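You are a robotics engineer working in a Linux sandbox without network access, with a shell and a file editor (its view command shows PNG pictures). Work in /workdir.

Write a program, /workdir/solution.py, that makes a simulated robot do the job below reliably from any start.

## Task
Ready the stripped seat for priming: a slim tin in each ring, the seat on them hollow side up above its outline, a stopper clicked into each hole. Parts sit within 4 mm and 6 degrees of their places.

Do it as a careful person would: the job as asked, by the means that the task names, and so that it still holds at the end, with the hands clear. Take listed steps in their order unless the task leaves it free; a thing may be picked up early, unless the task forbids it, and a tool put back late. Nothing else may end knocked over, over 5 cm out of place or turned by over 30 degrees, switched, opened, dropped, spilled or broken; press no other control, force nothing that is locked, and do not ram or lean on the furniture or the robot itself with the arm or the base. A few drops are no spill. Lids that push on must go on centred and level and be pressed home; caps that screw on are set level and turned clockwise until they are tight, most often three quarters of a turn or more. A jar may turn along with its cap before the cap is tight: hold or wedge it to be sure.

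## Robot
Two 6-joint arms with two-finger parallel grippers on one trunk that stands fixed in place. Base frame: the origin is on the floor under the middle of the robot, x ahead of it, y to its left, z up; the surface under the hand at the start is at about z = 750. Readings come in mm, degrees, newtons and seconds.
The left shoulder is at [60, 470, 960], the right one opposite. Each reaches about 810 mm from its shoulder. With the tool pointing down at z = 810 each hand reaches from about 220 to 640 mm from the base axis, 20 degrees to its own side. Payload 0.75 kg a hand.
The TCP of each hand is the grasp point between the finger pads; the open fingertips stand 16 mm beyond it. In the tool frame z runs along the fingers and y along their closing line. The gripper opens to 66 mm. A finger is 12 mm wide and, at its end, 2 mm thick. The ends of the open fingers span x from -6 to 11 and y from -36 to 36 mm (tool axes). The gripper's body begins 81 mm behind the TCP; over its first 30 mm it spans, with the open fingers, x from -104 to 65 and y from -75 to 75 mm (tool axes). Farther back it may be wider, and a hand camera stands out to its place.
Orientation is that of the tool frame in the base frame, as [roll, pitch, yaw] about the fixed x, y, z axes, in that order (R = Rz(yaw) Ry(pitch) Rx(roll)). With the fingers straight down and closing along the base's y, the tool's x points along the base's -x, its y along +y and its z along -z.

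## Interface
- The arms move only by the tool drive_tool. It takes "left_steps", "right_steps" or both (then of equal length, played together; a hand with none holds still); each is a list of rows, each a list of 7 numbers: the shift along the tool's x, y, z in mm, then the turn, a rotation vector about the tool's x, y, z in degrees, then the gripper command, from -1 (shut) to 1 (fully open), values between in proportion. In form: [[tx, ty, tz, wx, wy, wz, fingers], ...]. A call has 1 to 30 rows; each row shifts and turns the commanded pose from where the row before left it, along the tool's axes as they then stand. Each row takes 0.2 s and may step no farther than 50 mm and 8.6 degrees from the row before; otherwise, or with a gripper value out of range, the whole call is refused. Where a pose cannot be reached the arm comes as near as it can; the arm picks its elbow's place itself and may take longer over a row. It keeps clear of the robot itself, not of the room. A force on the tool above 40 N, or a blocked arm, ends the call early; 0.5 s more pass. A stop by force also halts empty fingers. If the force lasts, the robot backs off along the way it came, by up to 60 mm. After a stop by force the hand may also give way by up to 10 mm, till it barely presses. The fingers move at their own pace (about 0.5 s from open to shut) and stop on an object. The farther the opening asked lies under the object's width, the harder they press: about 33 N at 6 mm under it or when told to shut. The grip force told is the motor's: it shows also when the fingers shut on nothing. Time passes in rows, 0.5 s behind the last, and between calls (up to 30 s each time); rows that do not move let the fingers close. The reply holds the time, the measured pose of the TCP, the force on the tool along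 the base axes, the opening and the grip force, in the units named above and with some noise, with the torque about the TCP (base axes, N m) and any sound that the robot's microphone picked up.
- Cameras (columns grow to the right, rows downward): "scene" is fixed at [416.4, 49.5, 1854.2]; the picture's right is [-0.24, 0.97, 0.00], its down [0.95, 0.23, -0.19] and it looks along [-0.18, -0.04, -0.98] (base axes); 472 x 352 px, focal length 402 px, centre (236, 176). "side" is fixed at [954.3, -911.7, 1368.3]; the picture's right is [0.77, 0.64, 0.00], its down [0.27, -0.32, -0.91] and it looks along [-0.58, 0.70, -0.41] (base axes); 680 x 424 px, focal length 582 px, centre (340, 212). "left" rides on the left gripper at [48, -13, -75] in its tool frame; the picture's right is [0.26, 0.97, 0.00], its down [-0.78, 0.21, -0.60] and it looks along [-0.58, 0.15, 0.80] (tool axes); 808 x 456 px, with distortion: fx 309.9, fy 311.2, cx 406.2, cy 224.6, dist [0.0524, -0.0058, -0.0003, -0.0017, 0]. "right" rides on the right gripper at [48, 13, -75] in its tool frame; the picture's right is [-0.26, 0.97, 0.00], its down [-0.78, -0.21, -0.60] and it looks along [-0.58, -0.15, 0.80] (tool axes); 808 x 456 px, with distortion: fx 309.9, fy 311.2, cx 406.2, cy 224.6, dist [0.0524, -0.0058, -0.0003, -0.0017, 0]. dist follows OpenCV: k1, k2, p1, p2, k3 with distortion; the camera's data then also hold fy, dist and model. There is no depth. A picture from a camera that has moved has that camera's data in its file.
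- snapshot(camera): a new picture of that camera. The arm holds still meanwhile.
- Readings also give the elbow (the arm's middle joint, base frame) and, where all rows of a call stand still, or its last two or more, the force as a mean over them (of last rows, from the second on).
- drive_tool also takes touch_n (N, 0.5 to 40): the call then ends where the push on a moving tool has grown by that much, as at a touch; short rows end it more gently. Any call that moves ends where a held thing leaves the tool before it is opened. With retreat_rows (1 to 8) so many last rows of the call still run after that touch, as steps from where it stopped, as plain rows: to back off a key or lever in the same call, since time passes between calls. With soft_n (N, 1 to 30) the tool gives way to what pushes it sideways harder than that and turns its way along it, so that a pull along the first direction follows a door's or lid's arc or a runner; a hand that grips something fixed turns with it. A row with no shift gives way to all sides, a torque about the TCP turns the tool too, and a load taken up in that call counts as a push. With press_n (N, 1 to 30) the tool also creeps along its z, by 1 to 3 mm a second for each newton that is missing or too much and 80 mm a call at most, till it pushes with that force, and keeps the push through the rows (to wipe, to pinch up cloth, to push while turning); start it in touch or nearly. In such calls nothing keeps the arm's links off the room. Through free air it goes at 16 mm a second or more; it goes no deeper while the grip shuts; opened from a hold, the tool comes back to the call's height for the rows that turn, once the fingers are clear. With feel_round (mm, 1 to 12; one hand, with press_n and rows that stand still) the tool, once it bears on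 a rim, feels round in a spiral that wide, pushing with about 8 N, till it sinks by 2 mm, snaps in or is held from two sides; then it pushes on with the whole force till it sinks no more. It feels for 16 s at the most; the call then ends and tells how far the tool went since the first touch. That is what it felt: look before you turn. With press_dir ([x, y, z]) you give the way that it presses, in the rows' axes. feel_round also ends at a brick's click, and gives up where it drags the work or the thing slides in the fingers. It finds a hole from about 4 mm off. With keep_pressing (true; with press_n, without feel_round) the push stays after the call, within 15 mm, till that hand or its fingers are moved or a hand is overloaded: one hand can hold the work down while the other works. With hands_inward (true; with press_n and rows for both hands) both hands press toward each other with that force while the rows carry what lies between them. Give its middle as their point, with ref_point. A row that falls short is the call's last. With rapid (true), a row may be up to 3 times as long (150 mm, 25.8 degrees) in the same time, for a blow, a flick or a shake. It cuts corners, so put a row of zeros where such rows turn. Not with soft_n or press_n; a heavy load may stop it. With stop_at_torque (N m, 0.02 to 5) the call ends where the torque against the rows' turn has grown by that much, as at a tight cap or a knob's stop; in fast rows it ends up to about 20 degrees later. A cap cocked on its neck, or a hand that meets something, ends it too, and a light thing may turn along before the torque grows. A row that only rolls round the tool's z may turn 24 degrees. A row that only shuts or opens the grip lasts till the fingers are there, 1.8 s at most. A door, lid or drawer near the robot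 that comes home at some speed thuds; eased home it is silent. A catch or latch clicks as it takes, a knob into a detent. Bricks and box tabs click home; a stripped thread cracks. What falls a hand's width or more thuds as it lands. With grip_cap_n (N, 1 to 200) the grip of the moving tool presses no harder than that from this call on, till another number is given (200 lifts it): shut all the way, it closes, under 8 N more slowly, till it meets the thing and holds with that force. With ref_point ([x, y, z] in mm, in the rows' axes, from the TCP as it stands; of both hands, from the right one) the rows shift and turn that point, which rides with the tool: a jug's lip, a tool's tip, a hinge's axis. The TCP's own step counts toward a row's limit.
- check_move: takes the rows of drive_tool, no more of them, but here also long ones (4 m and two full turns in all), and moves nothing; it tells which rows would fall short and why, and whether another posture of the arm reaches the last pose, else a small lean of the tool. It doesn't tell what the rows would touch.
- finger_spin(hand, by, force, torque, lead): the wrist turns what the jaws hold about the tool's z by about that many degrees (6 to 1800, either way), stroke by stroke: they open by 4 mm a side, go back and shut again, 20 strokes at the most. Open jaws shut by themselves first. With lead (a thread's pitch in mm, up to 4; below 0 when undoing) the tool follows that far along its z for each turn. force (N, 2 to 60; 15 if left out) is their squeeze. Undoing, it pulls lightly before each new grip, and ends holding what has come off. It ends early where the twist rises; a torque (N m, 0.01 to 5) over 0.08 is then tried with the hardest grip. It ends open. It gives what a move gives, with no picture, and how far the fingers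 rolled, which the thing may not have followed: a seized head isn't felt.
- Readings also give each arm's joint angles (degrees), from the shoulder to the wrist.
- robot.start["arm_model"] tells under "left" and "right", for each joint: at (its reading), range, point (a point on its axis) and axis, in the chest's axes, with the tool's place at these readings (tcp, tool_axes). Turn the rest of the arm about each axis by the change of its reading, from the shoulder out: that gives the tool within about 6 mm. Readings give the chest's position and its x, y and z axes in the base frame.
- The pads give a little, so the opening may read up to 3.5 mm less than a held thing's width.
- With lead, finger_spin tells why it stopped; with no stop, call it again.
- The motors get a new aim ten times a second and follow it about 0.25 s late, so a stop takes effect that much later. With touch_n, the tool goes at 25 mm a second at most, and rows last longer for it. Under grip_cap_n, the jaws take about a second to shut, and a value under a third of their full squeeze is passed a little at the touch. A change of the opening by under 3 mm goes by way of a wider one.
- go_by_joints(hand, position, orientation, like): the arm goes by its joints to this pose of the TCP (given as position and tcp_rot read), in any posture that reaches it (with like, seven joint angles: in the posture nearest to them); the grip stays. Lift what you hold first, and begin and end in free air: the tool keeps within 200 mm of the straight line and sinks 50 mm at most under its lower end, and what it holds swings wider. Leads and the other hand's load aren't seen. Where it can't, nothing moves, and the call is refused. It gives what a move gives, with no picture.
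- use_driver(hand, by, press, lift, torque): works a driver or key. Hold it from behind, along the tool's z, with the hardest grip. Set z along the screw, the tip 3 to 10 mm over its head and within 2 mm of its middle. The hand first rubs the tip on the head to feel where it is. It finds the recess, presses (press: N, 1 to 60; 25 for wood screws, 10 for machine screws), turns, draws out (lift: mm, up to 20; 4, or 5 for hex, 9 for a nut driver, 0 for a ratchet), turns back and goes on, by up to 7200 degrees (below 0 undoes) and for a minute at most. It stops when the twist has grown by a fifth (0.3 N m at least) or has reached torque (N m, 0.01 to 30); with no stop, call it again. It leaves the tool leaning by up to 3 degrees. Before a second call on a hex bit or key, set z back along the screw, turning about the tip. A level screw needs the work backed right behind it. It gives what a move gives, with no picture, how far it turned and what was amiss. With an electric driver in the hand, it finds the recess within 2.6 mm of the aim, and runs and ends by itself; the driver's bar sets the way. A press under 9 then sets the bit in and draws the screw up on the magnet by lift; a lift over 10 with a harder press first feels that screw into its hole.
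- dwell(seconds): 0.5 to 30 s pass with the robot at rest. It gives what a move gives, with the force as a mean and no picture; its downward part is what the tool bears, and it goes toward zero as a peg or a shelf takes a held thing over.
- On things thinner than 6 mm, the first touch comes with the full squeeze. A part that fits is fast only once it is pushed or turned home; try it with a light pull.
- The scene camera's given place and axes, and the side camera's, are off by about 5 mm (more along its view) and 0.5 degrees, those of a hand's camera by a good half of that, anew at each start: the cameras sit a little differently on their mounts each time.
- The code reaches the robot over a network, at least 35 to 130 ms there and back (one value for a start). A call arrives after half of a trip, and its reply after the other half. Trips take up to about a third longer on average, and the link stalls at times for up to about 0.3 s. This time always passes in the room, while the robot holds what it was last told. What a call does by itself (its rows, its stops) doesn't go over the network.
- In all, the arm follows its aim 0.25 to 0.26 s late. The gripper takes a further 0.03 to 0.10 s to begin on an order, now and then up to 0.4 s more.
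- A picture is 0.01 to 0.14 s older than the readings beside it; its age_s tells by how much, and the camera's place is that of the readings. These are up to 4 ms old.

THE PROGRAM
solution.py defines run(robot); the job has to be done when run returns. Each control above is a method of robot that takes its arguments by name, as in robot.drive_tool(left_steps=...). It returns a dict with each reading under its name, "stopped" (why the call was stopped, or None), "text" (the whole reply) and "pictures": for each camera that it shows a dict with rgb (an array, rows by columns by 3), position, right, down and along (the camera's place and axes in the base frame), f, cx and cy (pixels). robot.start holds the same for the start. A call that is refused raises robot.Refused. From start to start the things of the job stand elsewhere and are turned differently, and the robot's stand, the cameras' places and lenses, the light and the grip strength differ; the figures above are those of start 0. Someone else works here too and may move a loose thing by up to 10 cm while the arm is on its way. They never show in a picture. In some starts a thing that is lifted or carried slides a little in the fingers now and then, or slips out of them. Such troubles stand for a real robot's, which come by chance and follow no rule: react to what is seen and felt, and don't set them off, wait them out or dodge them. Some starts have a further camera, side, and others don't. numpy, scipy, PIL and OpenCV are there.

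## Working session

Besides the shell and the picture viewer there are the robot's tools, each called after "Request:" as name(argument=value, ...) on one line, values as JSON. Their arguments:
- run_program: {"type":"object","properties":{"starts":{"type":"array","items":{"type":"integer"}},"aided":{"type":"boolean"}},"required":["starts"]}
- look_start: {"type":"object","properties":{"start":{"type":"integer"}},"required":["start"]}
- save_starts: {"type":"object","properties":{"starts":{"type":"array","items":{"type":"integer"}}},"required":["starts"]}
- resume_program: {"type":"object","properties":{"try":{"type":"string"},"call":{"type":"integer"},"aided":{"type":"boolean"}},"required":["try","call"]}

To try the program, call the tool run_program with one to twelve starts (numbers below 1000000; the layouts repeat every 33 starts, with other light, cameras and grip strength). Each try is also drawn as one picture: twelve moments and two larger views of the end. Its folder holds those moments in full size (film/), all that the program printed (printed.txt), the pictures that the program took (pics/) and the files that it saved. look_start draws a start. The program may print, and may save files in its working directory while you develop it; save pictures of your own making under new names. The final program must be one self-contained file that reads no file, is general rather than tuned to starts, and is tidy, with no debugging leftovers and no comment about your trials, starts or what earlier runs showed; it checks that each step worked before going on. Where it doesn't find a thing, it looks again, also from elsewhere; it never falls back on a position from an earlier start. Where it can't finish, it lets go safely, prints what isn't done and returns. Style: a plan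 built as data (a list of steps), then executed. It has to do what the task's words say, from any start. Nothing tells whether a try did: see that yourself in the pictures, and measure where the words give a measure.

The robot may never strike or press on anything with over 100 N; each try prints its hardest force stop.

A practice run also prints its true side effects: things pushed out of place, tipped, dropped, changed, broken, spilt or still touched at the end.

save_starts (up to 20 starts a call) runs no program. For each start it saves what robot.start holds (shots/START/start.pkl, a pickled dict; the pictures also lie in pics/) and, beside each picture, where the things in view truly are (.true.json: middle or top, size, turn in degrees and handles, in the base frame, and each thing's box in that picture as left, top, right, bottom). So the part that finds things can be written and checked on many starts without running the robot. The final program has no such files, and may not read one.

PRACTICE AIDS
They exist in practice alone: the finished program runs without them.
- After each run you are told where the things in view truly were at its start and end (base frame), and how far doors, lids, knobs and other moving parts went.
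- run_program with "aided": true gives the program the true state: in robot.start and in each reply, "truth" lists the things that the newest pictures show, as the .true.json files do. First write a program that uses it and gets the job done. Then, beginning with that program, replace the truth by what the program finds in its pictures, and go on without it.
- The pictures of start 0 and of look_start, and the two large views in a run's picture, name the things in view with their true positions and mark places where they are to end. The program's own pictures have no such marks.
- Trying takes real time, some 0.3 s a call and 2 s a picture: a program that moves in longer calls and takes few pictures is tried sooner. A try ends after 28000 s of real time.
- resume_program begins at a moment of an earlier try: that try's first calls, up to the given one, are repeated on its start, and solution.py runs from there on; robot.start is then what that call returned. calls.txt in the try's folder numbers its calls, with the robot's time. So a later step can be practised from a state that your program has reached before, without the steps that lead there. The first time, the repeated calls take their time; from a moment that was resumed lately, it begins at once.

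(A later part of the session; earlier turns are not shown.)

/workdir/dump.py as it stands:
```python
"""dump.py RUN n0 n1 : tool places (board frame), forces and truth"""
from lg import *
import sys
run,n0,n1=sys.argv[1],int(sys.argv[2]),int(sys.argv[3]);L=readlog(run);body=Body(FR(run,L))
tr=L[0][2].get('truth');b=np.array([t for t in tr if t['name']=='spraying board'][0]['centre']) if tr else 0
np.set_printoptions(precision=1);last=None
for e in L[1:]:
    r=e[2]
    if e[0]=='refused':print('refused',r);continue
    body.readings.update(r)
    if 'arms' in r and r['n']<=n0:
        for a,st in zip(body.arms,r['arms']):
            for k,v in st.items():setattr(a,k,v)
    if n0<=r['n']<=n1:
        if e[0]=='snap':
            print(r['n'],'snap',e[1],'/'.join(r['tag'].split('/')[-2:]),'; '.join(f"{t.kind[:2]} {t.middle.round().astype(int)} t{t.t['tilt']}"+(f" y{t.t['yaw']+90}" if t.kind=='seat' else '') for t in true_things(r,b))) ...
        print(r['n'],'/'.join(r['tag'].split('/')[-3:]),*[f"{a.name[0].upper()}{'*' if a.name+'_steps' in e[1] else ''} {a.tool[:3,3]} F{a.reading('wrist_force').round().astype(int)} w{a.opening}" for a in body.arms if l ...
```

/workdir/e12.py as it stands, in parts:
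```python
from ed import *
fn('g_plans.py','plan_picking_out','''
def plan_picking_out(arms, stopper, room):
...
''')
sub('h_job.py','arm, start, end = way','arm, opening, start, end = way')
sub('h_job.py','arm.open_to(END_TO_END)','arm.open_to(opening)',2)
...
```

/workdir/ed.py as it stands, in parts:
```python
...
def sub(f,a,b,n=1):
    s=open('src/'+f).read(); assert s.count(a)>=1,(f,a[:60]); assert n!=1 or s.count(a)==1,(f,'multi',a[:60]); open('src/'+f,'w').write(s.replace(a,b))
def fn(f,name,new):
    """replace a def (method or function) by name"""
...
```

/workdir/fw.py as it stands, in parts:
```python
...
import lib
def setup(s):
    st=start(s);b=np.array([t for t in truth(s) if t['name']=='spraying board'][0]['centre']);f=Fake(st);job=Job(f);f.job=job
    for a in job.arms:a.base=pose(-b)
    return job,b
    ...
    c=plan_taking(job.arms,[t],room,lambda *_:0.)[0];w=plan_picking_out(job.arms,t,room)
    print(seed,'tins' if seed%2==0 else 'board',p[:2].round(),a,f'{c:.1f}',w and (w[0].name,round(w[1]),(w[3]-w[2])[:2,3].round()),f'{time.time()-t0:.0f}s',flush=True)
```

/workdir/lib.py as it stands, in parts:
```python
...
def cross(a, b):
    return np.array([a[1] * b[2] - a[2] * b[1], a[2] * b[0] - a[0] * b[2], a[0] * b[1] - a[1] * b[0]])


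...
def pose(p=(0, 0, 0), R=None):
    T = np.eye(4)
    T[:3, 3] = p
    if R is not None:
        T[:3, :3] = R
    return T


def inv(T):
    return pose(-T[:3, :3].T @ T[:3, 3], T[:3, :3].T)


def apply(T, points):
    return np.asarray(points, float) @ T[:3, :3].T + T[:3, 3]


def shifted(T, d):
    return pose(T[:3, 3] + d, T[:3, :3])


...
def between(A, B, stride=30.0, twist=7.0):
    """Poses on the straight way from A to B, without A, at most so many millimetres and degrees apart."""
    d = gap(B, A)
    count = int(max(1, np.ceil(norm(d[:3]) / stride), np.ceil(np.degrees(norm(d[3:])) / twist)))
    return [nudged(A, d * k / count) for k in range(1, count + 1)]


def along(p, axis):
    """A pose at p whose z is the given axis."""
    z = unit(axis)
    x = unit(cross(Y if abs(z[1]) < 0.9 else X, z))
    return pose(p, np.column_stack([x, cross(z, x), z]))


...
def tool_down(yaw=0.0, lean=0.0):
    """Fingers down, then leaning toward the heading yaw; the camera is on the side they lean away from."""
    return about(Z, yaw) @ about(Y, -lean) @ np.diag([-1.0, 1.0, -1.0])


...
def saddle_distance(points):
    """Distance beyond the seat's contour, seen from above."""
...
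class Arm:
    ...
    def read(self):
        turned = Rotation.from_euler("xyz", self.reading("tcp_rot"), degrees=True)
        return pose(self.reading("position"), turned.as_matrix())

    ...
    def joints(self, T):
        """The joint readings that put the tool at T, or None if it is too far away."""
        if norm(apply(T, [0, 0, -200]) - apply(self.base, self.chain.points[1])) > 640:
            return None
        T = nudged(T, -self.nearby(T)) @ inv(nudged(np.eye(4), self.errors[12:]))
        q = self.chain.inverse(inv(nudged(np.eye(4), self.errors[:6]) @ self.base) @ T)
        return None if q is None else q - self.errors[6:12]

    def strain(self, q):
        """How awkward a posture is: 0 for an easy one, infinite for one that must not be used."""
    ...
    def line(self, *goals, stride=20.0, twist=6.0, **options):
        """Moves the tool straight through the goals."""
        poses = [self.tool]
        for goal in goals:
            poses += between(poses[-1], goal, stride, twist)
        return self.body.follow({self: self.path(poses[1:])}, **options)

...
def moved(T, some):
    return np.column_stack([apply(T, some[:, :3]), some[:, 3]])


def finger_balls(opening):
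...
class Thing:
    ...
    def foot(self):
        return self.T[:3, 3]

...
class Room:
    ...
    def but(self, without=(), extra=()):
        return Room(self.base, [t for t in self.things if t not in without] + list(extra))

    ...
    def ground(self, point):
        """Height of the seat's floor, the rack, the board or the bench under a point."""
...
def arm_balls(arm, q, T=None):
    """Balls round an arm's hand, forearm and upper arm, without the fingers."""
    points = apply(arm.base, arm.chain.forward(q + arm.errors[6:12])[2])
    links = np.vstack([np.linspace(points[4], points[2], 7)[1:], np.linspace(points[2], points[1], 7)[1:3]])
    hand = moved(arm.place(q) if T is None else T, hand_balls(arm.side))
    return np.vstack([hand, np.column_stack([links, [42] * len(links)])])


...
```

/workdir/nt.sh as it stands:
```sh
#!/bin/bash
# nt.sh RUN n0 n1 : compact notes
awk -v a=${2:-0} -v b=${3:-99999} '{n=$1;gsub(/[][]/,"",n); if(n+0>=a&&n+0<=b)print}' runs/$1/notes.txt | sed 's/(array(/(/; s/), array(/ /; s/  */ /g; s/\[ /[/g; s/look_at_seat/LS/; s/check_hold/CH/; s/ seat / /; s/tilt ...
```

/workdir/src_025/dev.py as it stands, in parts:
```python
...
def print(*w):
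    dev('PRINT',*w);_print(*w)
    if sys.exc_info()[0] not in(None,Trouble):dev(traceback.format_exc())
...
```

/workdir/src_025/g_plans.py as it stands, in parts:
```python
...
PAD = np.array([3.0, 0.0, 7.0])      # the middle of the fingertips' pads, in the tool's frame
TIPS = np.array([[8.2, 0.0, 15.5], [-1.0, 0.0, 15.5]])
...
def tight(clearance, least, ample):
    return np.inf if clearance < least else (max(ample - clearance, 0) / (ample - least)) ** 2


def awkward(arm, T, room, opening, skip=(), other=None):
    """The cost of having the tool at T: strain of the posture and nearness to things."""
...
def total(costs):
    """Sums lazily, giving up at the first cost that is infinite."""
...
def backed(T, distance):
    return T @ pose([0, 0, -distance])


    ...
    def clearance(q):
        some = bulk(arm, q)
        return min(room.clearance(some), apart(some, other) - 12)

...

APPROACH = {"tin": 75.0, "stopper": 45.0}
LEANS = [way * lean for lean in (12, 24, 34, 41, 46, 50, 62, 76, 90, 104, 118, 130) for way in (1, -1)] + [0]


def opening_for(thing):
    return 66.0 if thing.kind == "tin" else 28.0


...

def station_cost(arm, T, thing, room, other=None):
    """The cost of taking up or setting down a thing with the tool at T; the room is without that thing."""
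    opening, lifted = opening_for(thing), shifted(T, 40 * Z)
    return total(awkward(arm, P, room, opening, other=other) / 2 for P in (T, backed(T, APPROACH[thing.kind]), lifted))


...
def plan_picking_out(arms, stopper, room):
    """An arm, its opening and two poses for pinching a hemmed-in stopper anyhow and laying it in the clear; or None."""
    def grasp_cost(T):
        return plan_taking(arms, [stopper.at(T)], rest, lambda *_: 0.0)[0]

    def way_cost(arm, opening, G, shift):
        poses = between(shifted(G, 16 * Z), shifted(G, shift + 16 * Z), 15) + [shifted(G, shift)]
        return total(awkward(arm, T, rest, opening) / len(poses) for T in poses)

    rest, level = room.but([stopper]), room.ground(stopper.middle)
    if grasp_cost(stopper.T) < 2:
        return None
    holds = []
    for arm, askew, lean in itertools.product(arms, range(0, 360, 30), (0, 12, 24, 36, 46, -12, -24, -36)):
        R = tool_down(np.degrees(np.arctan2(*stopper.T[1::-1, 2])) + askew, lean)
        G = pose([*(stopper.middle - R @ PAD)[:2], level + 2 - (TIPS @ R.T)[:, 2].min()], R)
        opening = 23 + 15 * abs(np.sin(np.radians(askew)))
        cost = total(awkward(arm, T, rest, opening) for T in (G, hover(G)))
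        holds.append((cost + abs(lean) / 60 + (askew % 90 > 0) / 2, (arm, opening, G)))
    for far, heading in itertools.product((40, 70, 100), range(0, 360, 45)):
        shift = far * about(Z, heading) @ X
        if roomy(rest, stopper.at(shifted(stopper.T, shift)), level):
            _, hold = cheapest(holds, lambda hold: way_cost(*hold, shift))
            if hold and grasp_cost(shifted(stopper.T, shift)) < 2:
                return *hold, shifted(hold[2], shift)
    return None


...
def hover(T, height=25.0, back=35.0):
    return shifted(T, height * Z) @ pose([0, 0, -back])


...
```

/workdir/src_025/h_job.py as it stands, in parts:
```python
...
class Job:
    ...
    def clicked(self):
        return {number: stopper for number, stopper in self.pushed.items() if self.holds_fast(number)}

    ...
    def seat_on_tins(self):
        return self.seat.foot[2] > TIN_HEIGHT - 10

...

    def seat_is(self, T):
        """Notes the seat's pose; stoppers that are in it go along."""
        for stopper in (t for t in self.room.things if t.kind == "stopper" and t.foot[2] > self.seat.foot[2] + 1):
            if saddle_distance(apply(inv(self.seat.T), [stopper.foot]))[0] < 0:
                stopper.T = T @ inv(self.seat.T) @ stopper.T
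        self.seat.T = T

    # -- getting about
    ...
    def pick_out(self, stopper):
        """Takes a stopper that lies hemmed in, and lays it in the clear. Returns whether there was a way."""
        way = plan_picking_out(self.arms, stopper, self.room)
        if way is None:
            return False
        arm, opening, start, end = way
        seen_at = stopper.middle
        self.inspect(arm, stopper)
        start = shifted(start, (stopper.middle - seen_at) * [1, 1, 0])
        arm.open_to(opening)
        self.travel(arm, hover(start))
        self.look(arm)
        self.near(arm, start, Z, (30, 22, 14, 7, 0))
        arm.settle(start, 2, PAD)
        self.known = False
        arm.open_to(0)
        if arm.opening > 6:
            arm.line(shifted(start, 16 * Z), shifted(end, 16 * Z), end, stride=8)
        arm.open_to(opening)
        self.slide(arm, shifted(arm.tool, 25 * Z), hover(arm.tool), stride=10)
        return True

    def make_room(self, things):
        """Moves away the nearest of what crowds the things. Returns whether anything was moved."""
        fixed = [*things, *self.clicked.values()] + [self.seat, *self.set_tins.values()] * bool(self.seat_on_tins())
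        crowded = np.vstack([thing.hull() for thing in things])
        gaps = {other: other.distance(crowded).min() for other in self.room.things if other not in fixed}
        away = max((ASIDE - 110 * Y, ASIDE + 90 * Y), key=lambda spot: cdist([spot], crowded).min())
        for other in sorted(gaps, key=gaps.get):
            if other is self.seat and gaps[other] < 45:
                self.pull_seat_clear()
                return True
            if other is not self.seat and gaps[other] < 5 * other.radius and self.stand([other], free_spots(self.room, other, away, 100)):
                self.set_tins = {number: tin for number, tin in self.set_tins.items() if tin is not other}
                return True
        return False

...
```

```bash
cd /workdir; cat > e13.py <<'EOF'
from ed import *
fn('g_plans.py','station_cost','''def station_cost(arm, T, thing, room):
    """The cost of taking up or setting down a thing with the tool at T; the room is without that thing."""
    opening, lifted = opening_for(thing), shifted(T, 40 * Z)
    cost = total(awkward(arm, P, room, opening) / 2 for P in (T, backed(T, APPROACH[thing.kind]), lifted))
    if cost < np.inf:
        shutting = np.vstack([finger_balls(width) for width in (2 * thing.radius, thing.radius + opening / 2)])
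        cost += tight(room.clearance(moved(T, shutting), floor=False), 0.5, 1.5)
    return cost
''')
sub('g_plans.py','''    for arm, askew, lean in itertools.product(arms, range(0, 360, 30), (0, 12, 24, 36, 46, -12, -24, -36)):
        R = tool_down(np.degrees(np.arctan2(*stopper.T[1::-1, 2])) + askew, lean)
        G = pose([*(stopper.middle - R @ PAD)[:2], level + 2 - (TIPS @ R.T)[:, 2].min()], R)
        opening = 23 + 15 * abs(np.sin(np.radians(askew)))
        cost = total(awkward(arm, T, rest, opening) for T in (G, hover(G)))
        holds.append((cost + abs(lean) / 60 + (askew % 90 > 0) / 2, (arm, opening, G)))
''','''    for arm, askew, lean, off in itertools.product(arms, range(0, 360, 15), (0, 12, 24, 36, 46, -12, -24, -36), (0, 3, -3, 6, -6)):
        R, across = tool_down(np.degrees(np.arctan2(*stopper.T[1::-1, 2])) + askew, lean), abs(np.sin(np.radians(askew)))
        point = stopper.middle + off * cross(R[:, 1], Z)
        G, opening = pose([*(point - R @ PAD)[:2], level + 2 - (TIPS @ R.T)[:, 2].min()], R), 23 + 13 * across
        checks = [(G, opening), (hover(G), opening), (G, opening - 5), (G, opening - 10)]
        cost = total(awkward(arm, T, rest, width) / 2 for T, width in checks)
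        holds.append((cost + abs(lean) / 60 + (askew % 90 > 0) / 2 + (off / 5) ** 2, (arm, opening, G)))
''')
sub('h_job.py','''        fixed = [*things, *self.clicked.values()] + [self.seat, *self.set_tins.values()] * bool(self.seat_on_tins())
''','''        fixed = [*things, *self.clicked.values()] + [self.seat, *self.set_tins.values()] * bool(self.seat_on_tins())
        fixed += [self.seat] * all(self.in_seat(thing) for thing in things)
''')
sub('h_job.py','''    def seat_is(self, T):
        """Notes the seat's pose; stoppers that are in it go along."""
        for stopper in (t for t in self.room.things if t.kind == "stopper" and t.foot[2] > self.seat.foot[2] + 1):
            if saddle_distance(apply(inv(self.seat.T), [stopper.foot]))[0] < 0:
                stopper.T = T @ inv(self.seat.T) @ stopper.T
        self.seat.T = T
''','''    def in_seat(self, thing):
        return thing.foot[2] > self.seat.foot[2] + 1 and saddle_distance(apply(inv(self.seat.T), [thing.foot]))[0] < 0

    def seat_is(self, T):
        """Notes the seat's pose; stoppers that are in it go along."""
        for stopper in (t for t in self.room.things if t.kind == "stopper" and self.in_seat(t)):
            stopper.T = T @ inv(self.seat.T) @ stopper.T
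        self.seat.T = T
''')
EOF
python3 e13.py; ./build.sh; grep -n "station_cost" src/*.py
python3 fw.py "range(0,40,2)" > /tmp/a.txt & python3 fw.py "range(1,40,2)" >/tmp/b.txt; wait; cat /tmp/a.txt /tmp/b.txt
```

```text
src/g_plans.py:156:def station_cost(arm, T, thing, room):
src/g_plans.py:175:        return station_cost(arm, T, held, room) + tight(nearest, 4, 25)
src/g_plans.py:190:        cost, G = cheapest(posture_costs(arm, grasps(thing, lean)), lambda T: station_cost(arm, T, thing, rest))
src/g_plans.py:271:        cost = station_cost(arm, T, held, room)
0 tins [73. 91.] 15 inf ('left', 36, array([-40.,   0.])) 1s
2 tins [-75.  21.] 0 inf ('right', 36, array([40.,  0.])) 2s
4 tins [  25. -112.] 90 1.8 None 0s
6 tins [ 28. 134.] 15 inf ('left', 36, array([-28., -28.])) 1s
8 tins [-82.  64.] 0 inf None 1s
10 tins [  25. -123.] 0 inf ('right', 36, array([  0., 100.])) 1s
12 tins [-66.  14.] 90 1.8 None 0s
14 tins [ 49. -39.] 30 inf ('right', 34, array([-28.,  28.])) 1s
16 tins [ 39. 124.] 60 2.2 ('left', 23, array([-40.,   0.])) 2s
18 tins [-64. 111.] 0 inf ('left', 36, array([40.,  0.])) 2s
20 tins [-78.  35.] 0 inf ('right', 36, array([ 28., -28.])) 2s
22 tins [-71.  89.] 30 inf None 1s
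24 tins [-75.  68.] 60 2.5 ('left', 23, array([28., 28.])) 3s
26 tins [ -7. 139.] 15 inf ('left', 36, array([-28., -28.])) 1s
28 tins [ 50. -56.] 0 inf None 1s
30 tins [-60.   1.] 60 2.9 ('right', 23, array([40.,  0.])) 3s
32 tins [-47. -45.] 90 2.0 None 2s
34 tins [  -4. -140.] 0 inf None 1s
36 tins [-56. -35.] 0 inf ('right', 36, array([28., 28.])) 2s
38 tins [ -7. 141.] 0 inf None 1s
1 board [  7. 135.] 60 2.3 ('left', 23, array([ -0., -40.])) 2s
3 board [-36. -98.] 0 inf ('left', 36, array([40.,  0.])) 2s
5 board [ 59. -28.] 0 inf ('left', 36, array([ 0., 40.])) 1s
7 board [68. 96.] 30 inf ('left', 34, array([-28.,  28.])) 1s
9 board [ 40. -65.] 90 1.8 None 0s
11 board [-39. -64.] 60 2.6 ('left', 23, array([40.,  0.])) 2s
13 board [ 41. -58.] 60 1.8 None 0s
15 board [76. 48.] 30 inf ('left', 34, array([ 0., 40.])) 1s
17 board [ 52. -49.] 0 inf ('left', 36, array([ 0., 40.])) 1s
19 board [-54. 122.] 0 inf ('left', 36, array([-49., -49.])) 2s
21 board [66. -7.] 0 inf ('left', 36, array([ 0., 40.])) 1s
23 board [81. 50.] 0 inf None 1s
25 board [-45. -44.] 60 2.5 ('left', 23, array([ 28., -28.])) 2s
27 board [81. 50.] 0 inf ('left', 36, array([ 0., 40.])) 1s
29 board [ -23. -118.] 30 inf ('left', 36, array([40.,  0.])) 2s
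31 board [ 36. -88.] 15 inf ('left', 36, array([ 0., 40.])) 2s
33 board [-35. 134.] 0 inf ('left', 36, array([ -0., -70.])) 2s
37 board [74. 41.] 30 inf ('left', 34, array([-40.,   0.])) 1s
39 board [  0. 142.] 0 inf ('left', 36, array([-28., -28.])) 2s
```

```bash
cd /workdir; cat > fw2.py <<'EOF'
import sys
src=open('fw.py').read().replace("    print(seed,","    dbg(job,t,room);print(seed,")
pre='''
def dbg(job,stopper,room):
    rest, level = room.but([stopper]), room.ground(stopper.middle);out=[]
    for arm, askew, lean, off in itertools.product(job.arms, range(0, 360, 15), (0, 12, 24, 36, 46, -12, -24, -36), (0, 3, -3, 6, -6)):
        R, across = tool_down(np.degrees(np.arctan2(*stopper.T[1::-1, 2])) + askew, lean), abs(np.sin(np.radians(askew)))
        point = stopper.middle + off * cross(R[:, 1], Z)
        G, opening = pose([*(point - R @ PAD)[:2], level + 2 - (TIPS @ R.T)[:, 2].min()], R), 23 + 13 * across
        s=arm.strain(arm.joints(G))
        if s<np.inf:out.append((round(min(rest.clearance(moved(G,finger_balls(w)),floor=False) for w in (opening,opening-5,opening-10)),1),round(rest.clearance(moved(hover(G),finger_balls(opening))),1),round(rest.clearance(arm_balls(arm,arm.joints(G),G))),arm.name,askew,lean,off,round(s,1),round(arm.strain(arm.joints(hover(G))),1)))
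    for o in sorted(out)[::-1][:4]:print('   ',*o)
'''
exec(src.replace("def setup",pre+"def setup"))
EOF
python3 fw2.py "[8,22,28,34,38,23]"
```

```text
    2.1 42.8 72 left 90 12 6 0.0 0.0
    2.1 42.5 66 left 270 -12 -6 0.0 0.0
    2.1 38.4 65 left 90 -12 6 0.0 0.7
    2.1 38.3 59 left 270 12 -6 0.0 0.4
8 tins [-82.  64.] 0 inf None 5s
    2.3 43.5 63 right 240 36 6 1.3 inf
    2.3 43.5 63 left 240 36 6 0.0 0.0
    2.2 47.1 71 left 60 -24 -6 1.2 0.8
    2.2 47.1 68 left 240 24 3 1.3 0.8
22 tins [-71.  89.] 30 inf None 2s
    2.3 54.4 39 right 270 36 -6 0.0 0.0
    2.3 51.6 22 right 270 46 -6 0.0 0.0
    2.2 54.6 59 right 270 24 -6 0.0 0.1
    2.2 54.1 51 right 90 -24 6 0.0 0.0
28 tins [ 50. -56.] 0 inf None 2s
    1.4 46.8 42 right 270 36 -6 0.2 0.4
    1.3 47.1 69 right 90 24 6 0.0 0.0
    1.2 49.8 57 right 270 24 -6 0.2 0.1
    1.0 49.3 80 right 270 -12 -6 0.0 0.0
34 tins [  -4. -140.] 0 inf None 4s
    2.1 49.3 80 left 90 -12 -6 0.5 inf
    2.1 49.3 72 left 270 12 6 1.0 inf
    2.0 49.3 73 left 270 12 3 0.7 inf
    2.0 49.2 80 left 90 -12 -3 0.4 inf
38 tins [ -7. 141.] 0 inf None 2s
    2.1 41.2 14 left 90 12 6 2.0 inf
    2.0 38.3 24 left 270 0 -6 0.0 0.0
    1.7 39.1 22 left 270 0 -3 0.0 0.0
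    1.6 39.4 26 left 90 0 3 0.9 0.9
23 board [81. 50.] 0 inf None 3s
```

```bash
cd /workdir; cat > e14.py <<'EOF'
from ed import *
sub('g_plans.py','''        poses = between(shifted(G, 16 * Z), shifted(G, shift + 16 * Z), 15) + [shifted(G, shift)]
''','''        poses = between(shifted(G, HOP * Z), shifted(G, shift + HOP * Z), 15) + [shifted(G, shift)]
''')
sub('g_plans.py','''APPROACH = {"tin": 75.0, "stopper": 45.0}
''','''APPROACH = {"tin": 75.0, "stopper": 45.0}
HOP = 30.0      # a stopper that is picked out is lifted just over those that stand
''')
sub('h_job.py','''            arm.line(shifted(start, 16 * Z), shifted(end, 16 * Z), end, stride=8)
''','''            arm.line(shifted(start, HOP * Z), shifted(end, HOP * Z), end, stride=8)
''')
EOF
python3 e14.py; ./build.sh; python3 fw.py "[8,22,28,34,38,23]"; python3 fw.py "range(40,70,2)" > /tmp/a.txt & python3 fw.py "range(41,70,2)" >/tmp/b.txt; wait; cat /tmp/a.txt /tmp/b.txt | grep "inf None"; cat /tmp/a.txt /tmp/b.txt | wc -l
```

```text
8 tins [-82.  64.] 0 inf ('left', 36, array([49., 49.])) 2s
22 tins [-71.  89.] 30 inf None 1s
28 tins [ 50. -56.] 0 inf None 1s
34 tins [  -4. -140.] 0 inf None 1s
38 tins [ -7. 141.] 0 inf None 1s
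23 board [81. 50.] 0 inf ('left', 36, array([-40.,   0.])) 1s
50 tins [ 56. -12.] 60 inf None 1s
62 tins [ 66. 103.] 15 inf None 1s
30
```

```bash
cd /workdir; cat > e15.py <<'EOF'
from ed import *
sub('g_plans.py','''    if grasp_cost(stopper.T) < 2:
        return None
''','''    wanted = min(grasp_cost(stopper.T), 3.3) - 0.3
    if wanted < 1.9:
        return None
''')
sub('g_plans.py','''grasp_cost(shifted(stopper.T, shift)) < 2:''','''grasp_cost(shifted(stopper.T, shift)) < wanted:''')
EOF
python3 e15.py; ./build.sh; python3 fw.py "[22,28,34,38,50,62,16,24]"; (python3 fake.py "range(0,33,2)" > /tmp/a.txt &  python3 fake.py "range(1,33,2)" >/tmp/b.txt; wait) ; cat /tmp/a.txt /tmp/b.txt | grep -c TROUBLE
```

```text
22 tins [-71.  89.] 30 inf ('left', 34, array([ 28., -28.])) 1s
28 tins [ 50. -56.] 0 inf ('right', 36, array([-28.,  28.])) 1s
34 tins [  -4. -140.] 0 inf None 1s
38 tins [ -7. 141.] 0 inf ('left', 36, array([-28., -28.])) 1s
50 tins [ 56. -12.] 60 inf ('right', 32, array([-28., -28.])) 1s
62 tins [ 66. 103.] 15 inf None 1s
16 tins [ 39. 124.] 60 2.2 ('right', 23, array([  -0., -100.])) 2s
24 tins [-75.  68.] 60 2.5 ('left', 23, array([28., 28.])) 3s
Still running in the background as job /tmp/bash_jobs.1000/b5d4627926ce (pid 6478).
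```

```bash
cd /workdir; for s in 17 19; do echo "--- $s"; ./nt.sh 025_start$s | grep -E "==|PRINT|INJ|inj" | cut -c1-110 | sed 's/ \[[-0-9. ]*\] *\[.*//' ; done
```

```text
--- 17
[0] == the board is found clock 0.00
[21] == the parts are found clock 39.10
[32] == no st is in the way clock 65.00
[60] INJECT plant [48, -95, 0]
[88] == a tin stands in each ring clock 127.10
[115] == a tin stands in each ring clock 160.40
[142] == the lies within reach of both hands clock 189.00
[160] == the lies within reach of both hands clock 237.30
[163] == the lies on the tins clock 241.80
[210] == the parts are found clock 344.70
[223] == the lies above its outline clock 369.90
[229] == a st is clicked into the far rear hole clock 390.40
[269] == a st is clicked into the near rear hole clock 456.90
[312] == a st is clicked into the nose hole clock 524.90
[312] == the bars the way to no st clock 524.90
[348] == the parts are found clock 604.00
[376] == no st is in the way clock 679.00
[404] == the lies within reach of both hands clock 711.10
[408] == the lies on the tins clock 718.90
[437] PRINT Not yet so that the lies on the tins: the seat does not come up level.
[444] == the parts are found clock 795.20
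[471] == the lies within reach of both hands clock 866.80
[475] == the lies on the tins clock 877.70
[511] PRINT Not yet so that the lies on the tins: the seat was stopped or lost on its way.
[515] == the parts are found clock 960.30
[542] == the lies within reach of both hands clock 1029.10
[546] == the lies on the tins clock 1039.40
[596] == a st is clicked into the nose hole clock 1146.70
[642] == the still lies above its outline clock 1210.90
[652] == the hands are clear clock 1234.70
[654] PRINT Done: the is ready for priming.
--- 19
[0] == the board is found clock 0.00
[21] == the parts are found clock 40.50
[32] == no st is in the way clock 68.10
[60] == a tin stands in each ring clock 97.90
[87] == a tin stands in each ring clock 127.90
[114] == the lies within reach of both hands clock 157.40
[133] == the lies within reach of both hands clock 212.40
[136] == the lies on the tins clock 218.10
[184] == a st is clicked into the far rear hole clock 324.30
[200] INJECT drop st 28 of 30
[202] PRINT Not yet so that a st is clicked into the far rear hole: the right arm was stopped on its way.
[205] == the parts are found clock 374.90
[221] == the lies above its outline clock 413.10
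[227] == a st is clicked into the far rear hole clock 428.80
[234] PRINT Not yet so that a st is clicked into the far rear hole: the st is not where it was.
[234] == the parts are found clock 452.80
[254] == the lies above its outline clock 507.60
[260] == a st is clicked into the far rear hole clock 524.50
[299] == a st is clicked into the near rear hole clock 593.40
[338] == a st is clicked into the nose hole clock 657.20
[338] == the bars the way to no st clock 657.20
[374] == the parts are found clock 748.60
[404] == no st is in the way clock 827.30
[423] == the parts are found clock 877.80
[443] == no st is in the way clock 931.50
[461] == the parts are found clock 963.70
[483] == no st is in the way clock 1021.10
[501] == the parts are found clock 1069.30
[523] == no st is in the way clock 1123.30
[543] == the parts are found clock 1177.10
[565] == no st is in the way clock 1226.60
[585] == the parts are found clock 1282.50
[607] == no st is in the way clock 1347.20
[625] == the parts are found clock 1399.20
[647] == no st is in the way clock 1450.50
[680] == the lies within reach of both hands clock 1513.90
[696] == the lies within reach of both hands clock 1555.00
[699] == the lies on the tins clock 1558.50
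[747] == a st is clicked into the nose hole clock 1667.20
[784] == the still lies above its outline clock 1726.20
[794] == the hands are clear clock 1750.30
[796] PRINT Done: the is ready for priming.
```

```bash
cd /workdir; cat /tmp/a.txt /tmp/b.txt | cut -c1-220; ./nt.sh 025_start19 374 680 | grep -E "inspect left|inspect right st|^\[[0-9]*\] st .*tilt (8|9)" | cut -c1-120;  python3 dump.py 025_start19 404 423 | cut -c1-110; python3 dump.py 025_start17 425 444 | cut -c1-200
```

```text
0 [372 120] |4 sR-0:0.0 |5 tR24:0.3 |5 tR-0:0.1 |6 |6 |7 |9 sR41:2.0 |10 sR34:2.4 |11 sR-0:0.4 |12 |13 66s 1288
2 [422  20] |4 sR-0:0.1 |4 sR-0:0.2 |5 tR12:0.2 |5 tR-0:0.1 |6 |6 |7 |9 sR41:2.0 |10 sR34:2.0 |11 sR-0:0.8 |12 |13 74s 1401
4 [522 -30] |4 sR-0:0.1 |4 sR12:0.3 |5 tR24:0.3 |5 tR-0:0.0 |6 |6 |7 |9 sR41:2.0 |10 sR41:2.1 |11 sR0:0.6 |12 |13 44s 1441
6 [472 -30] |4 sR12:0.4 |4 sR41:3.4 |5 tR12:0.2 |5 tR-0:0.1 |6 |6 |7 |9 sR46:1.9 |10 sR41:2.0 |11 sR12:0.7 |12 |13 58s 1466
8 [572  70] |4 sR12:0.2 |4 sR24:0.4 |5 tL41:0.9 |5 tR24:0.5 |6 |6 |7 |9 - sR41:1.3 |8 |9 sL41:1.1 |10 sR41:1.9 |11 sR12:0.8 |12 |13 33s 1569
10 [422  20] |4 sR-0:0.1 |4 sR-0:0.3 |5 tR12:0.2 |5 tR-0:0.1 |6 |6 |7 |9 sR34:2.1 |10 sR34:2.0 |11 sR-0:0.3 |12 |13 81s 1463
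12 [372  20] |4 sR-0:0.0 |4 sR-0:0.3 |4 sR12:0.5 |5 tR-0:0.0 |5 tR-0:0.0 |6 |7 |9 sR24:1.9 |10 sR34:2.0 |11 sR0:0.5 |12 |13 91s 1454
14 [472  70] |4 sR12:0.8 |4 sR34:1.0 |4 sR41:1.7 |5 tR24:0.5 |5 tR-0:0.0 |6 |6 |7 |9 sR50:2.2 |10 sR41:1.9 |11 sR0:0.4 |12 |13 63s 1514
16 [422  70] |4 sR-0:0.2 |5 tR24:0.5 |5 tR-0:0.0 |6 |6 |7 |9 sR41:2.0 |10 sR34:2.0 |11 sR-0:0.3 |12 |13 72s 1314
18 [422  70] |4 sR12:0.4 |5 tR24:0.5 |5 tR-0:0.0 |6 |6 |7 |9 sR41:2.1 |10 sR34:2.1 |11 sR-0:0.7 |12 |13 73s 1328
20 [522 -30] |4 sR12:1.5 |5 tR24:0.4 |5 tR-0:0.0 |6 |6 |7 |9 sR41:1.9 |10 sR41:2.2 |11 sR-0:0.8 |12 |13 52s 1379
22 [522  70] |4 sR12:0.2 |4 sR24:0.9 |4 sR-1:3.2 |5 tR41:0.9 |5 tR12:0.2 |6 |6 |7 |9 sR50:2.9 |10 sR41:1.9 |11 sR12:0.7 |12 |13 60s 1584
24 [572  70] |5 tR46:1.7 |5 tR24:0.5 |6 |6 |7 |9 - sR41:1.3 |8 |9 sL41:1.1 |10 sR41:1.9 |11 sR12:0.8 |12 |13 39s 1348
26 [522  70] |4 sR12:0.4 |4 sR12:0.7 |5 tR41:0.9 |5 tR12:0.2 |6 |6 |7 |9 sR50:2.9 |10 sR41:2.0 |11 sR12:0.7 |12 |13 54s 1406
28 [472 120] |4 sR12:0.2 |4 sR-0:0.3 |5 tR41:0.9 |5 tR12:0.2 |6 |6 |7 |9 sR50:2.9 |10 sR41:1.8 |11 sR12:0.3 |12 |13 54s 1411
30 [372  70] |4 sR-0:0.1 |4 sR12:0.3 |5 tL-0:0.1 |5 tR-0:0.1 |6 |6 |7 |9 sR41:2.0 |10 sR34:1.9 |11 sR-0:1.9 |12 |13 84s 1487
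32 [472 120] |4 sR-0:0.1 |4 sR12:0.8 |5 tL-0:0.1 |5 tR12:0.2 |6 |6 |7 |9 sR50:2.9 |10 sR41:1.9 |11 sR12:0.3 |12 |13 52s 1417
1 [472  70] |4 sR-0:0.3 |4 sR12:0.5 |4 sR41:2.6 |5 tR24:0.5 |5 tR-0:0.1 |6 |6 |7 |9 sR50:2.1 |10 sR34:2.0 |11 sR0:0.4 |12 |13 60s 1491
3 [422  70] |4 sR12:0.5 |5 tR24:0.4 |5 tR-0:0.1 |6 |6 |7 |9 sL24:1.7 |10 sR34:1.9 |11 sR-0:0.3 |12 |13 65s 1242
5 [422  20] |4 sR-0:0.1 |4 sR-0:0.1 |5 tR12:0.2 |5 tR-0:0.0 |6 |6 |7 |9 sR41:2.0 |10 sR34:2.0 |11 sR-0:0.3 |12 |13 82s 1432
7 [472 120] |4 sR24:1.3 |4 sR34:1.1 |5 tR41:0.9 |5 tR12:0.2 |6 |6 |7 |9 sR50:2.9 |10 sR41:1.8 |11 sR-0:0.3 |12 |13 53s 1411
9 [522 120] |4 - - - sL12:0.2 |4 sR24:0.7 |4 - - - - - - TURN MAKE tR24:0.4 |4 sR34:1.5 |5 tR46:2.0 |5 tR24:0.4 |6 |6 |7 |9 - sR41:1.4 |8 |9 sL34:0.7 |10 sR41:2.0 |11 sR12:0.7 |12 |13 48s 1712
11 [422  70] |4 sR-0:0.7 |4 sR24:0.8 |5 tL12:0.2 |5 tR-48:1.5 |6 |6 |7 |9 sR41:2.0 |10 sR34:1.9 |11 sR-0:0.3 |12 |13 76s 1516
13 [522  70] |4 sR24:0.6 |4 sR24:0.8 |5 tR34:0.7 |5 tR12:0.2 |6 |6 |7 |9 sR50:2.9 |10 sR41:1.9 |11 sR12:0.6 |12 |13 49s 1479
15 [372 120] |4 sR-0:0.1 |4 - - - - - - TURN - - - - - - - - - - - - - - sR15:1.9 |4 - - - sL43:2.6 |4 sR0:0.1 |5 tR24:0.4 |5 tR-0:0.1 |6 |6 |7 |9 sR41:2.2 |10 sR34:2.0 |11 sR0:0.4 |12 |13 89s 1656
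17 [422  20] |4 sR-0:0.5 |5 tR12:0.2 |5 tR-0:0.0 |6 |6 |7 |9 sR41:2.1 |10 sR24:2.7 |11 sR12:0.8 |12 |13 70s 1349
19 [422  20] |4 sR24:1.3 |5 tR12:0.2 |5 tR-0:0.1 |6 |6 |7 |9 sR41:2.1 |10 sR34:2.1 |11 sR-0:0.6 |12 |13 88s 1392
21 [522  20] |4 sR41:1.4 |5 tR24:0.4 |5 tR-0:0.1 |6 |6 |7 |9 sR50:2.1 |10 sR41:2.0 |11 sR-0:0.6 |12 |13 56s 1348
23 [472  70] |4 sR12:1.7 |5 tR24:0.5 |5 tR-0:0.1 |6 |6 |7 |9 sR50:2.2 |10 sR34:2.0 |11 sR-0:0.3 |12 |13 69s 1290
25 [572 -30] |4 sR-0:0.1 |4 sR12:0.2 |5 tR34:0.5 |5 tR-40:1.4 |6 |6 |7 |9 sR50:2.2 |10 sR41:2.6 |11 sR12:0.9 |12 |13 38s 1444
27 [422  20] |4 sR-0:0.0 |4 sR-0:0.0 |5 tR12:0.2 |5 tR-0:0.0 |6 |6 |7 |9 sR41:2.0 |10 sR34:2.0 |11 sR12:0.6 |12 |13 79s 1391
29 [372  20] |4 sR-0:0.0 |4 sR-0:0.2 |5 tR12:0.2 |5 tR-0:0.0 |6 |6 |7 |9 sR24:1.9 |10 sR34:2.0 |11 sR-0:0.3 |12 |13 101s 1445
[398] inspect left st [-21.3 123.8 10.8] tilt 92 | err [-0.3 -0.2 0.8] tilt 92
[404] st [-21.3 123.8 10.8] tilt 92 | err [-0.3 -0.2 0.8] tilt 92
[477] inspect left st [4.9 274.3 10.4] tilt 91 | err [-1.1 -1.7 0.4] tilt 92
[483] st [4.9 274.3 10.4] tilt 91 | err [-1.1 -1.7 0.4] tilt 92
[517] inspect left st [4.4 283.9 11. ] tilt 91 | err [-0.6 -1.1 1. ] tilt 92
[523] st [4.4 283.9 11. ] tilt 91 | err [-0.6 -1.1 1. ] tilt 92
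[527] inspect left st [4.6 284.7 10.7] tilt 91 | err [-0.4 -0.3 0.7] tilt 92
[559] inspect left st [4.3 288.6 10.9] tilt 91 | err [-1.7 -1.4 0.9] tilt 92
[565] st [4.3 288.6 10.9] tilt 91 | err [-1.7 -1.4 0.9] tilt 92
[569] inspect left st [4.8 289.3 10.4] tilt 91 | err [-1.2 -0.7 0.4] tilt 92
[601] inspect left st [4.7 289.1 10.5] tilt 91 | err [-1.3 -1.9 0.5] tilt 92
[607] st [4.7 289.1 10.5] tilt 91 | err [-1.3 -1.9 0.5] tilt 92
[641] inspect left st [7.3 288.2 11.2] tilt 91 | err [0.3 -0.8 1.2] tilt 92
[647] st [7.3 288.2 11.2] tilt 91 | err [0.3 -0.8 1.2] tilt 92
[651] inspect left st [7.7 289.1 11. ] tilt 91 | err [0.7 0.1 1. ] tilt 92
[680] inspect left st [-89.1 -217. 13.2] tilt 1 | err [-1.1 1. 0.2] tilt 0
404 snap right inspect/look se [-52 122   8] t0 y-25.0; ti [   1 -164   46] t0; ti [  3 -27  46] t0; st [-78 2
405 view/park/go L [-112.3  623.5  290.6] F[ 0  0 -1] w65.7 R* [-112.3 -657.5  289.2] F[ 5 -3  2] w66.0  
406 view/park/rejoin L [-112.3  623.5  290.7] F[ 0  1 -1] w65.7 R [-113.4 -657.7  289.1] F[-4  2 -3] w66.0  
407 view/travel/go L* [-83.5 186.4 251.1] F[-5  5 -2] w65.7 R [-112.9 -658.   289.3] F[-2  0 -2] w66.0  
408 snap left pull_seat_clear/look_at_seat se [-52 122   8] t0 y-25.0; ti [   1 -164   46] t0; ti [  3 -27  46
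409 pinch/open_to/open_to L* [-84.2 183.9 251.3] F[-5  3 -2] w21.5 R [-112.8 -658.1  289.6] F[-3  1 -1] w66.0 
410 pinch/travel/go L* [-98.1 105.5  81.7] F[-4  6  1] w21.5 R [-112.7 -658.2  289.7] F[-2  1 -2] w66.0  
411 snap left pinch/look_at_seat se [-52 122   8] t0 y-25.0; ti [   1 -164   46] t0; ti [  3 -27  46] t0; st [
412 pinch/travel/go L* [-132.    85.1   78. ] F[ 6 -7 -1] w21.5 R [-112.6 -658.2  289.8] F[-2  1 -1] w66.0  
413 pinch/near/slide L* [-130.9   84.8   50.3] F[ 0 -2  2] w21.5 R [-112.8 -658.   290. ] F[0 1 0] w66.0  
414 pinch/near/slide L* [-130.6   84.9   43.1] F[ 1 -1  3] w21.5 R [-112.7 -658.1  290. ] F[-2  1 -1] w66.0  
415 pinch/near/slide L* [-132.8   84.4   33.6] F[2 0 3] w21.5 R [-112.7 -658.1  290. ] F[0 1 0] w66.0  
416 pinch/near/slide L* [-130.7   85.2   26.1] F[-1  1  2] w21.5 R [-112.7 -658.1  290. ] F[ 0  1 -1] w66.0  
417 pinch/near/slide L* [-130.3   83.    21.6] F[ 1 -2  3] w21.5 R [-112.7 -658.1  290.1] F[ 0  0 -1] w66.0  
418 drag_seat/pinch/settle L* [-130.6   84.5   20.7] F[ 1 -1  2] w21.5 R [-112.7 -658.1  290.1] F[-1  0  0] w6
419 drag_seat/shut_on_rim/open_to L* [-131.    84.9   20.4] F[ 2 -1  6] w3.2 R [-112.7 -658.1  290.1] F[-2  1 
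420 pull_seat_clear/drag_seat/slide L* [-103.6  164.2   20.4] F[ 4 -6 -3] w3.2 R [-112.6 -658.2  290.1] F[-1  
421 drag_seat/leave_seat/relax L* [-103.4  164.3   20.4] F[ 2 -2 -1] w3.2 R [-112.6 -658.2  290.1] F[-1  0 -1]
422 drag_seat/leave_seat/open_to L* [-103.7  164.6   20.5] F[ 0  0 -2] w22.0 R [-112.6 -658.2  290.1] F[-1  1 
423 pull_seat_clear/drag_seat/leave_seat L* [-103.6  164.3   79.5] F[ 0  0 -5] w22.0 R [-112.6 -658.2  290.1] 
425 pinch/near/slide L* [ 22.6 255.3  20.2] F[-3  1  2] w22.0 R [-111.8 -666.1  287.7] F[1 0 0] w65.9  
426 pinch/open_to/open_to L [ 22.8 255.   20.2] F[-2  2  3] w22.0 R* [-112.1 -666.9  288. ] F[-2  2 -2] w22.0  
427 pinch/travel/go L [ 23.2 254.4  20. ] F[-1  1  2] w22.0 R* [-104.9   20.3  127.4] F[ -9 -13  -2] w22.0  
428 snap right pinch/look_at_seat se [-52 124   8] t0 y-25.0; ti [  1 -26  46] t0; ti [   0 -162   46] t0; st [  14 -366   13] t0; st [ 28 156  16] t0; st [-77 206  16] t0
429 pinch/travel/go L [ 23.3 254.3  19.9] F[-2  1  2] w22.0 R* [-123.1  -12.2   74.4] F[ 6 11 -2] w22.0  
430 pinch/near/slide L [ 23.3 254.2  19.8] F[-2  0  2] w22.0 R* [-119.5  -13.5   50.4] F[-1  0  2] w22.0  
431 pinch/near/slide L [ 23.3 254.2  19.7] F[-1  2  2] w22.0 R* [-121.   -12.1   41.6] F[0 0 3] w22.0  
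432 pinch/near/slide L [ 23.3 254.1  19.7] F[-1  1  1] w22.0 R* [-121.1  -11.1   34. ] F[1 2 2] w22.0  
433 pinch/near/slide L [ 23.4 254.1  19.6] F[-1  1  1] w22.0 R* [-120.7  -12.1   26.6] F[0 1 3] w22.0  
434 pinch/near/slide L [ 23.4 254.1  19.5] F[-3  1  2] w22.0 R* [-119.9  -11.6   21. ] F[0 1 2] w22.0  
435 grip_seat/shut_on_rim/open_to L* [ 23.9 254.6  19.2] F[-5  3  0] w3.6 R* [-120.2  -11.7   20.6] F[1 2 9] w2.8  
436 lift_the_seat/carry L* [ 21.4 255.2  43.3] F[-1  0 -4] w0.2 R* [-121.8  -13.9   40.1] F[ 1  2 -7] w3.2  
437 snap left lift_the_seat se [-53 122  18] t4 y-25.0; ti [  1 -26  46] t0; ti [   0 -162   46] t0; st [  14 -366   13] t0; st [ 26 154  21] t4; st [-78 204  23] t4
438 let_go/stop_holding/relax L* [ 21.5 255.2  43.8] F[-1  0  0] w0.2 R [-121.6  -14.    40.9] F[ 0  0 -2] w3.2 stopped in row 1 (left hand): the held thing left the tool; the commanded pose is now th
439 let_go/stop_holding L* [ 23.  254.8 108.5] F[ 0  0 -4] w0.2 R [-121.7  -14.1   40.5] F[ 0  0 -1] w3.2  
440 let_go/lower_seat/carry L [ 23.4 254.4 109. ] F[-1  0 -4] w0.2 R* [-122.5  -16.5   20.8] F[ 0  2 12] w3.4  
441 let_go/lower_seat/carry L [ 23.6 254.3 109.4] F[ 0  2 -3] w0.2 R* [-121.4  -14.3   20.5] F[ 2  2 14] w3.1  
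442 let_go/leave_seat/relax L [ 23.8 254.5 109.8] F[ 1 -1 -4] w0.2 R* [-121.4  -14.3   20.5] F[ 0  0 16] w3.1  
443 let_go/leave_seat/open_to L [ 24.2 253.9 110.6] F[ 1  0 -3] w0.2 R* [-121.3  -14.5   20.4] F[1 1 0] w22.0  
444 let_go/leave_seat L [ 24.4 253.9 111.2] F[ 1  0 -4] w0.2 R* [-125.5  -22.    54.9] F[-1 -1 -4] w22.0  
```

```bash
cd /workdir; cat inj2.py; cat src/dev.py | cut -c1-260
```

```text
def _rng(s,k): return np.random.default_rng(int(abs(s.start['left_position'][0])*10+abs(s.start['right_position'][1])*1000)+k)
def _stack():
    fr=sys._getframe(1);st=[]
    while fr:st.append(fr.f_code.co_name);fr=fr.f_back
    return st
_drive=Logged.__getattr__
def _get(s,name):
    f=_drive(s,name)
    if name!='drive_tool':return f
    def g(**kw):
        st=_stack();done=s.__dict__.setdefault('done',set());mode=int(_rng(s,0).integers(4))
        for a in s.job.arms:
            rows=kw.get(a.name+'_steps',[])
            if a.held and 'travel' in st and len(rows)>4 and 'let_go' not in st and a.held.kind not in done and 'plant' not in st and (
                    a.held.kind=='stopper' and 'click_a_stopper' in st and mode>=2 or a.held.kind=='tin' and mode==3):
                done.add(a.held.kind);k=int(_rng(s,1).integers(2,len(rows))) if mode==3 else len(rows)-int(_rng(s,1).integers(1,4))
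                rows=[list(r) for r in rows[:k+1]]
                for r in rows[k:]:r[6]=1 if a.held.kind=='tin' else -0.2
                dev('INJECT drop',a.held.kind,k,'of',len(kw[a.name+'_steps']));f(**{a.name+'_steps':rows})
                r=dict(f(**{a.name+'_steps':[[0,0,0,0,0,0,-1]]*3}));r['stopped']='injected';return r
        return f(**kw)
    return g
Logged.__getattr__=_get
HID=[];_way=in_the_way
def in_the_way(job): return [t for t in _way(job) if not(HID and HID[0]==1 and norm((t.foot-HID[1])[:2])<15)]
def plant(job):
    s=RB[0];mode=int(_rng(s,0).integers(4));HID[:]=[0,0]
    if mode>=2:return
    for spot in ([[50,-205,0],[-50,-205,0]],[[48,-95,0],[-55,-95,0]])[mode]:
        HID[:]=[1,np.array(spot,float)];dev('INJECT plant',spot)
        if job.stand(job.loose('stopper'),[HID[1]]):return
def after_lift(job):
    HID[0]=2
    if int(_rng(RB[0],0).integers(4))==1:job.known=False
PLAN.insert(5,Step('planted',lambda job:bool(HID),plant,1))
PLAN.insert(9,Step('after',lambda job:HID[0]==2 if HID else False,after_lift,1))

# ---- development only: logging
import pickle, time, sys, traceback
LOG=[];NOTES=[];RB=[]
np.set_printoptions(precision=1,suppress=True,linewidth=200)
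def dg(d): return np.r_[d[:3],np.degrees(d[3:])]
def dev(*w):
    NOTES.append(f'[{RB[0].n if RB else 0}] '+' '.join(f'{x:.2f}' if isinstance(x,float) else str(x) for x in w))
class Logged:
    def __init__(s,robot):
        s.r=robot; s.start=robot.start; s.Refused=robot.Refused; s.last={k:v for k,v in robot.start.items() if k!='pictures'}; s.tag=''; s.n=0
        LOG.append(('start',None,s.last,None)); s.truth=robot.start.get('truth');RB[:]=[s];s.job=None
    def __getattr__(s,name):
        def f(**kw):
            try:r=getattr(s.r,name)(**kw)
            except s.Refused as e:LOG.append(('refused',kw,{'text':str(e),'n':s.n},None));raise
            s.n+=1;fr=sys._getframe(1);st=[]
            while fr and fr.f_code.co_name!='run':st.append(fr.f_code.co_name);fr=fr.f_back
            tag='/'.join(x for x in st[::-1] if x not in('call','snap','drive','follow','<lambda>','wrapped','<genexpr>','line','run_','<module>','g'))
            if r.get('truth'): s.truth=r['truth']
            if name=='snapshot':
                c=dict(r['pictures'][kw['camera']]); c['rgb']=cv2.imencode('.png',c['rgb'])[1];k={}
                if s.job and s.job.room:
                    k={'things':[(t.kind,t.T.copy()) for t in s.job.room.things],'arms':[{q:copy.copy(v) for q,v in vars(a).items() if q not in('body','chain','held','lens')}|{'held':a.held and (a.held.kind,a.held.T.copy())} for a in s.job.arms],'scene':s.job.
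                LOG.append(('snap',kw['camera'],{**s.last,'truth':r.get('truth'),'tag':tag,'n':s.n,**k},c))
            else:
                s.last={k:v for k,v in r.items() if k!='pictures'}
                LOG.append((name,kw,{**s.last,'tag':tag,'n':s.n},None))
                if r.get('stopped') or r.get('heard'):dev(tag,'STOP',r.get('stopped'),'HEARD',r.get('heard'))
            return r
        return f
def save():
    for k in range(0,len(LOG),100):pickle.dump(LOG[k:k+100],open(f'log{k//100:02d}.pkl','wb'))
    open('notes.txt','w').write('\n'.join(NOTES)+'\n')
def true_of(kind,p):
    T=RB[0].truth
    if not T:return ''
    b=np.array([t for t in LOG[0][2]['truth'] if t['name']=='spraying board'][0]['centre']);T=[t for t in T if t['name']=={'tin':'slim tin','stopper':'masking stopper','seat':'stripped seat'}[kind]]
    if not T:return 'unseen'
    t=min(T,key=lambda t:norm(np.array(t['centre'])-b-p));return f"err {p-np.array(t['centre'])+b} tilt {t['tilt']}"+(f" yaw {t['yaw']+90}" if kind=='seat' else '')
def show(t): return f"{t.kind} {t.middle} tilt {t.tilt:.0f} {'yaw %.1f'%yaw_of(t.T) if t.kind=='seat' else ''} | {true_of(t.kind,t.middle)}"
def after(cls,name,note):
    old=getattr(cls,name)
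    def wrapped(*a,**k):
        r=old(*a,**k);dev(name,*note(r,*a));return r
    setattr(cls,name,wrapped)
after(Job,'inspect',lambda r,j,a,t:(a.name,show(t)))
after(Job,'look_at_seat',lambda r,j,a,*_:(a.name,show(j.seat),r.fit and (r.fit.found,(100*r.fit.share).round())))
after(Job,'measure_seat',lambda r,j:(show(j.seat),))
after(Job,'check_hold',lambda r,j,a,p:(a.name,a.held.middle,'axis',a.held.T[:3,2]*100,'w',a.opening,a.held.share,show(a.held.at(a.tool@a.held.T))))
_run,_Job,_print=run,Job,print
def Job(robot):
    RB[0].job=_Job(robot);return RB[0].job
def print(*w):
    dev('PRINT',*w);_print(*w)
    if sys.exc_info()[0] not in(None,Trouble):dev(traceback.format_exc())
def stepped(st):
    def wrapped(job):
        dev('==',st.aim,'clock',float(job.body.readings['clock']),*[np.degrees(np.r_[a.middle,a.friction[1:3]]) for a in job.arms]);st.action(job)
        if st.action is find_the_parts:[dev('  ',show(t)) for t in job.room.things]
    return st._replace(action=wrapped)
PLAN[:]=[stepped(st) for st in PLAN]
def run(robot):
    try:_run(Logged(robot))
    except Exception:dev(traceback.format_exc());raise
    finally:save()
```

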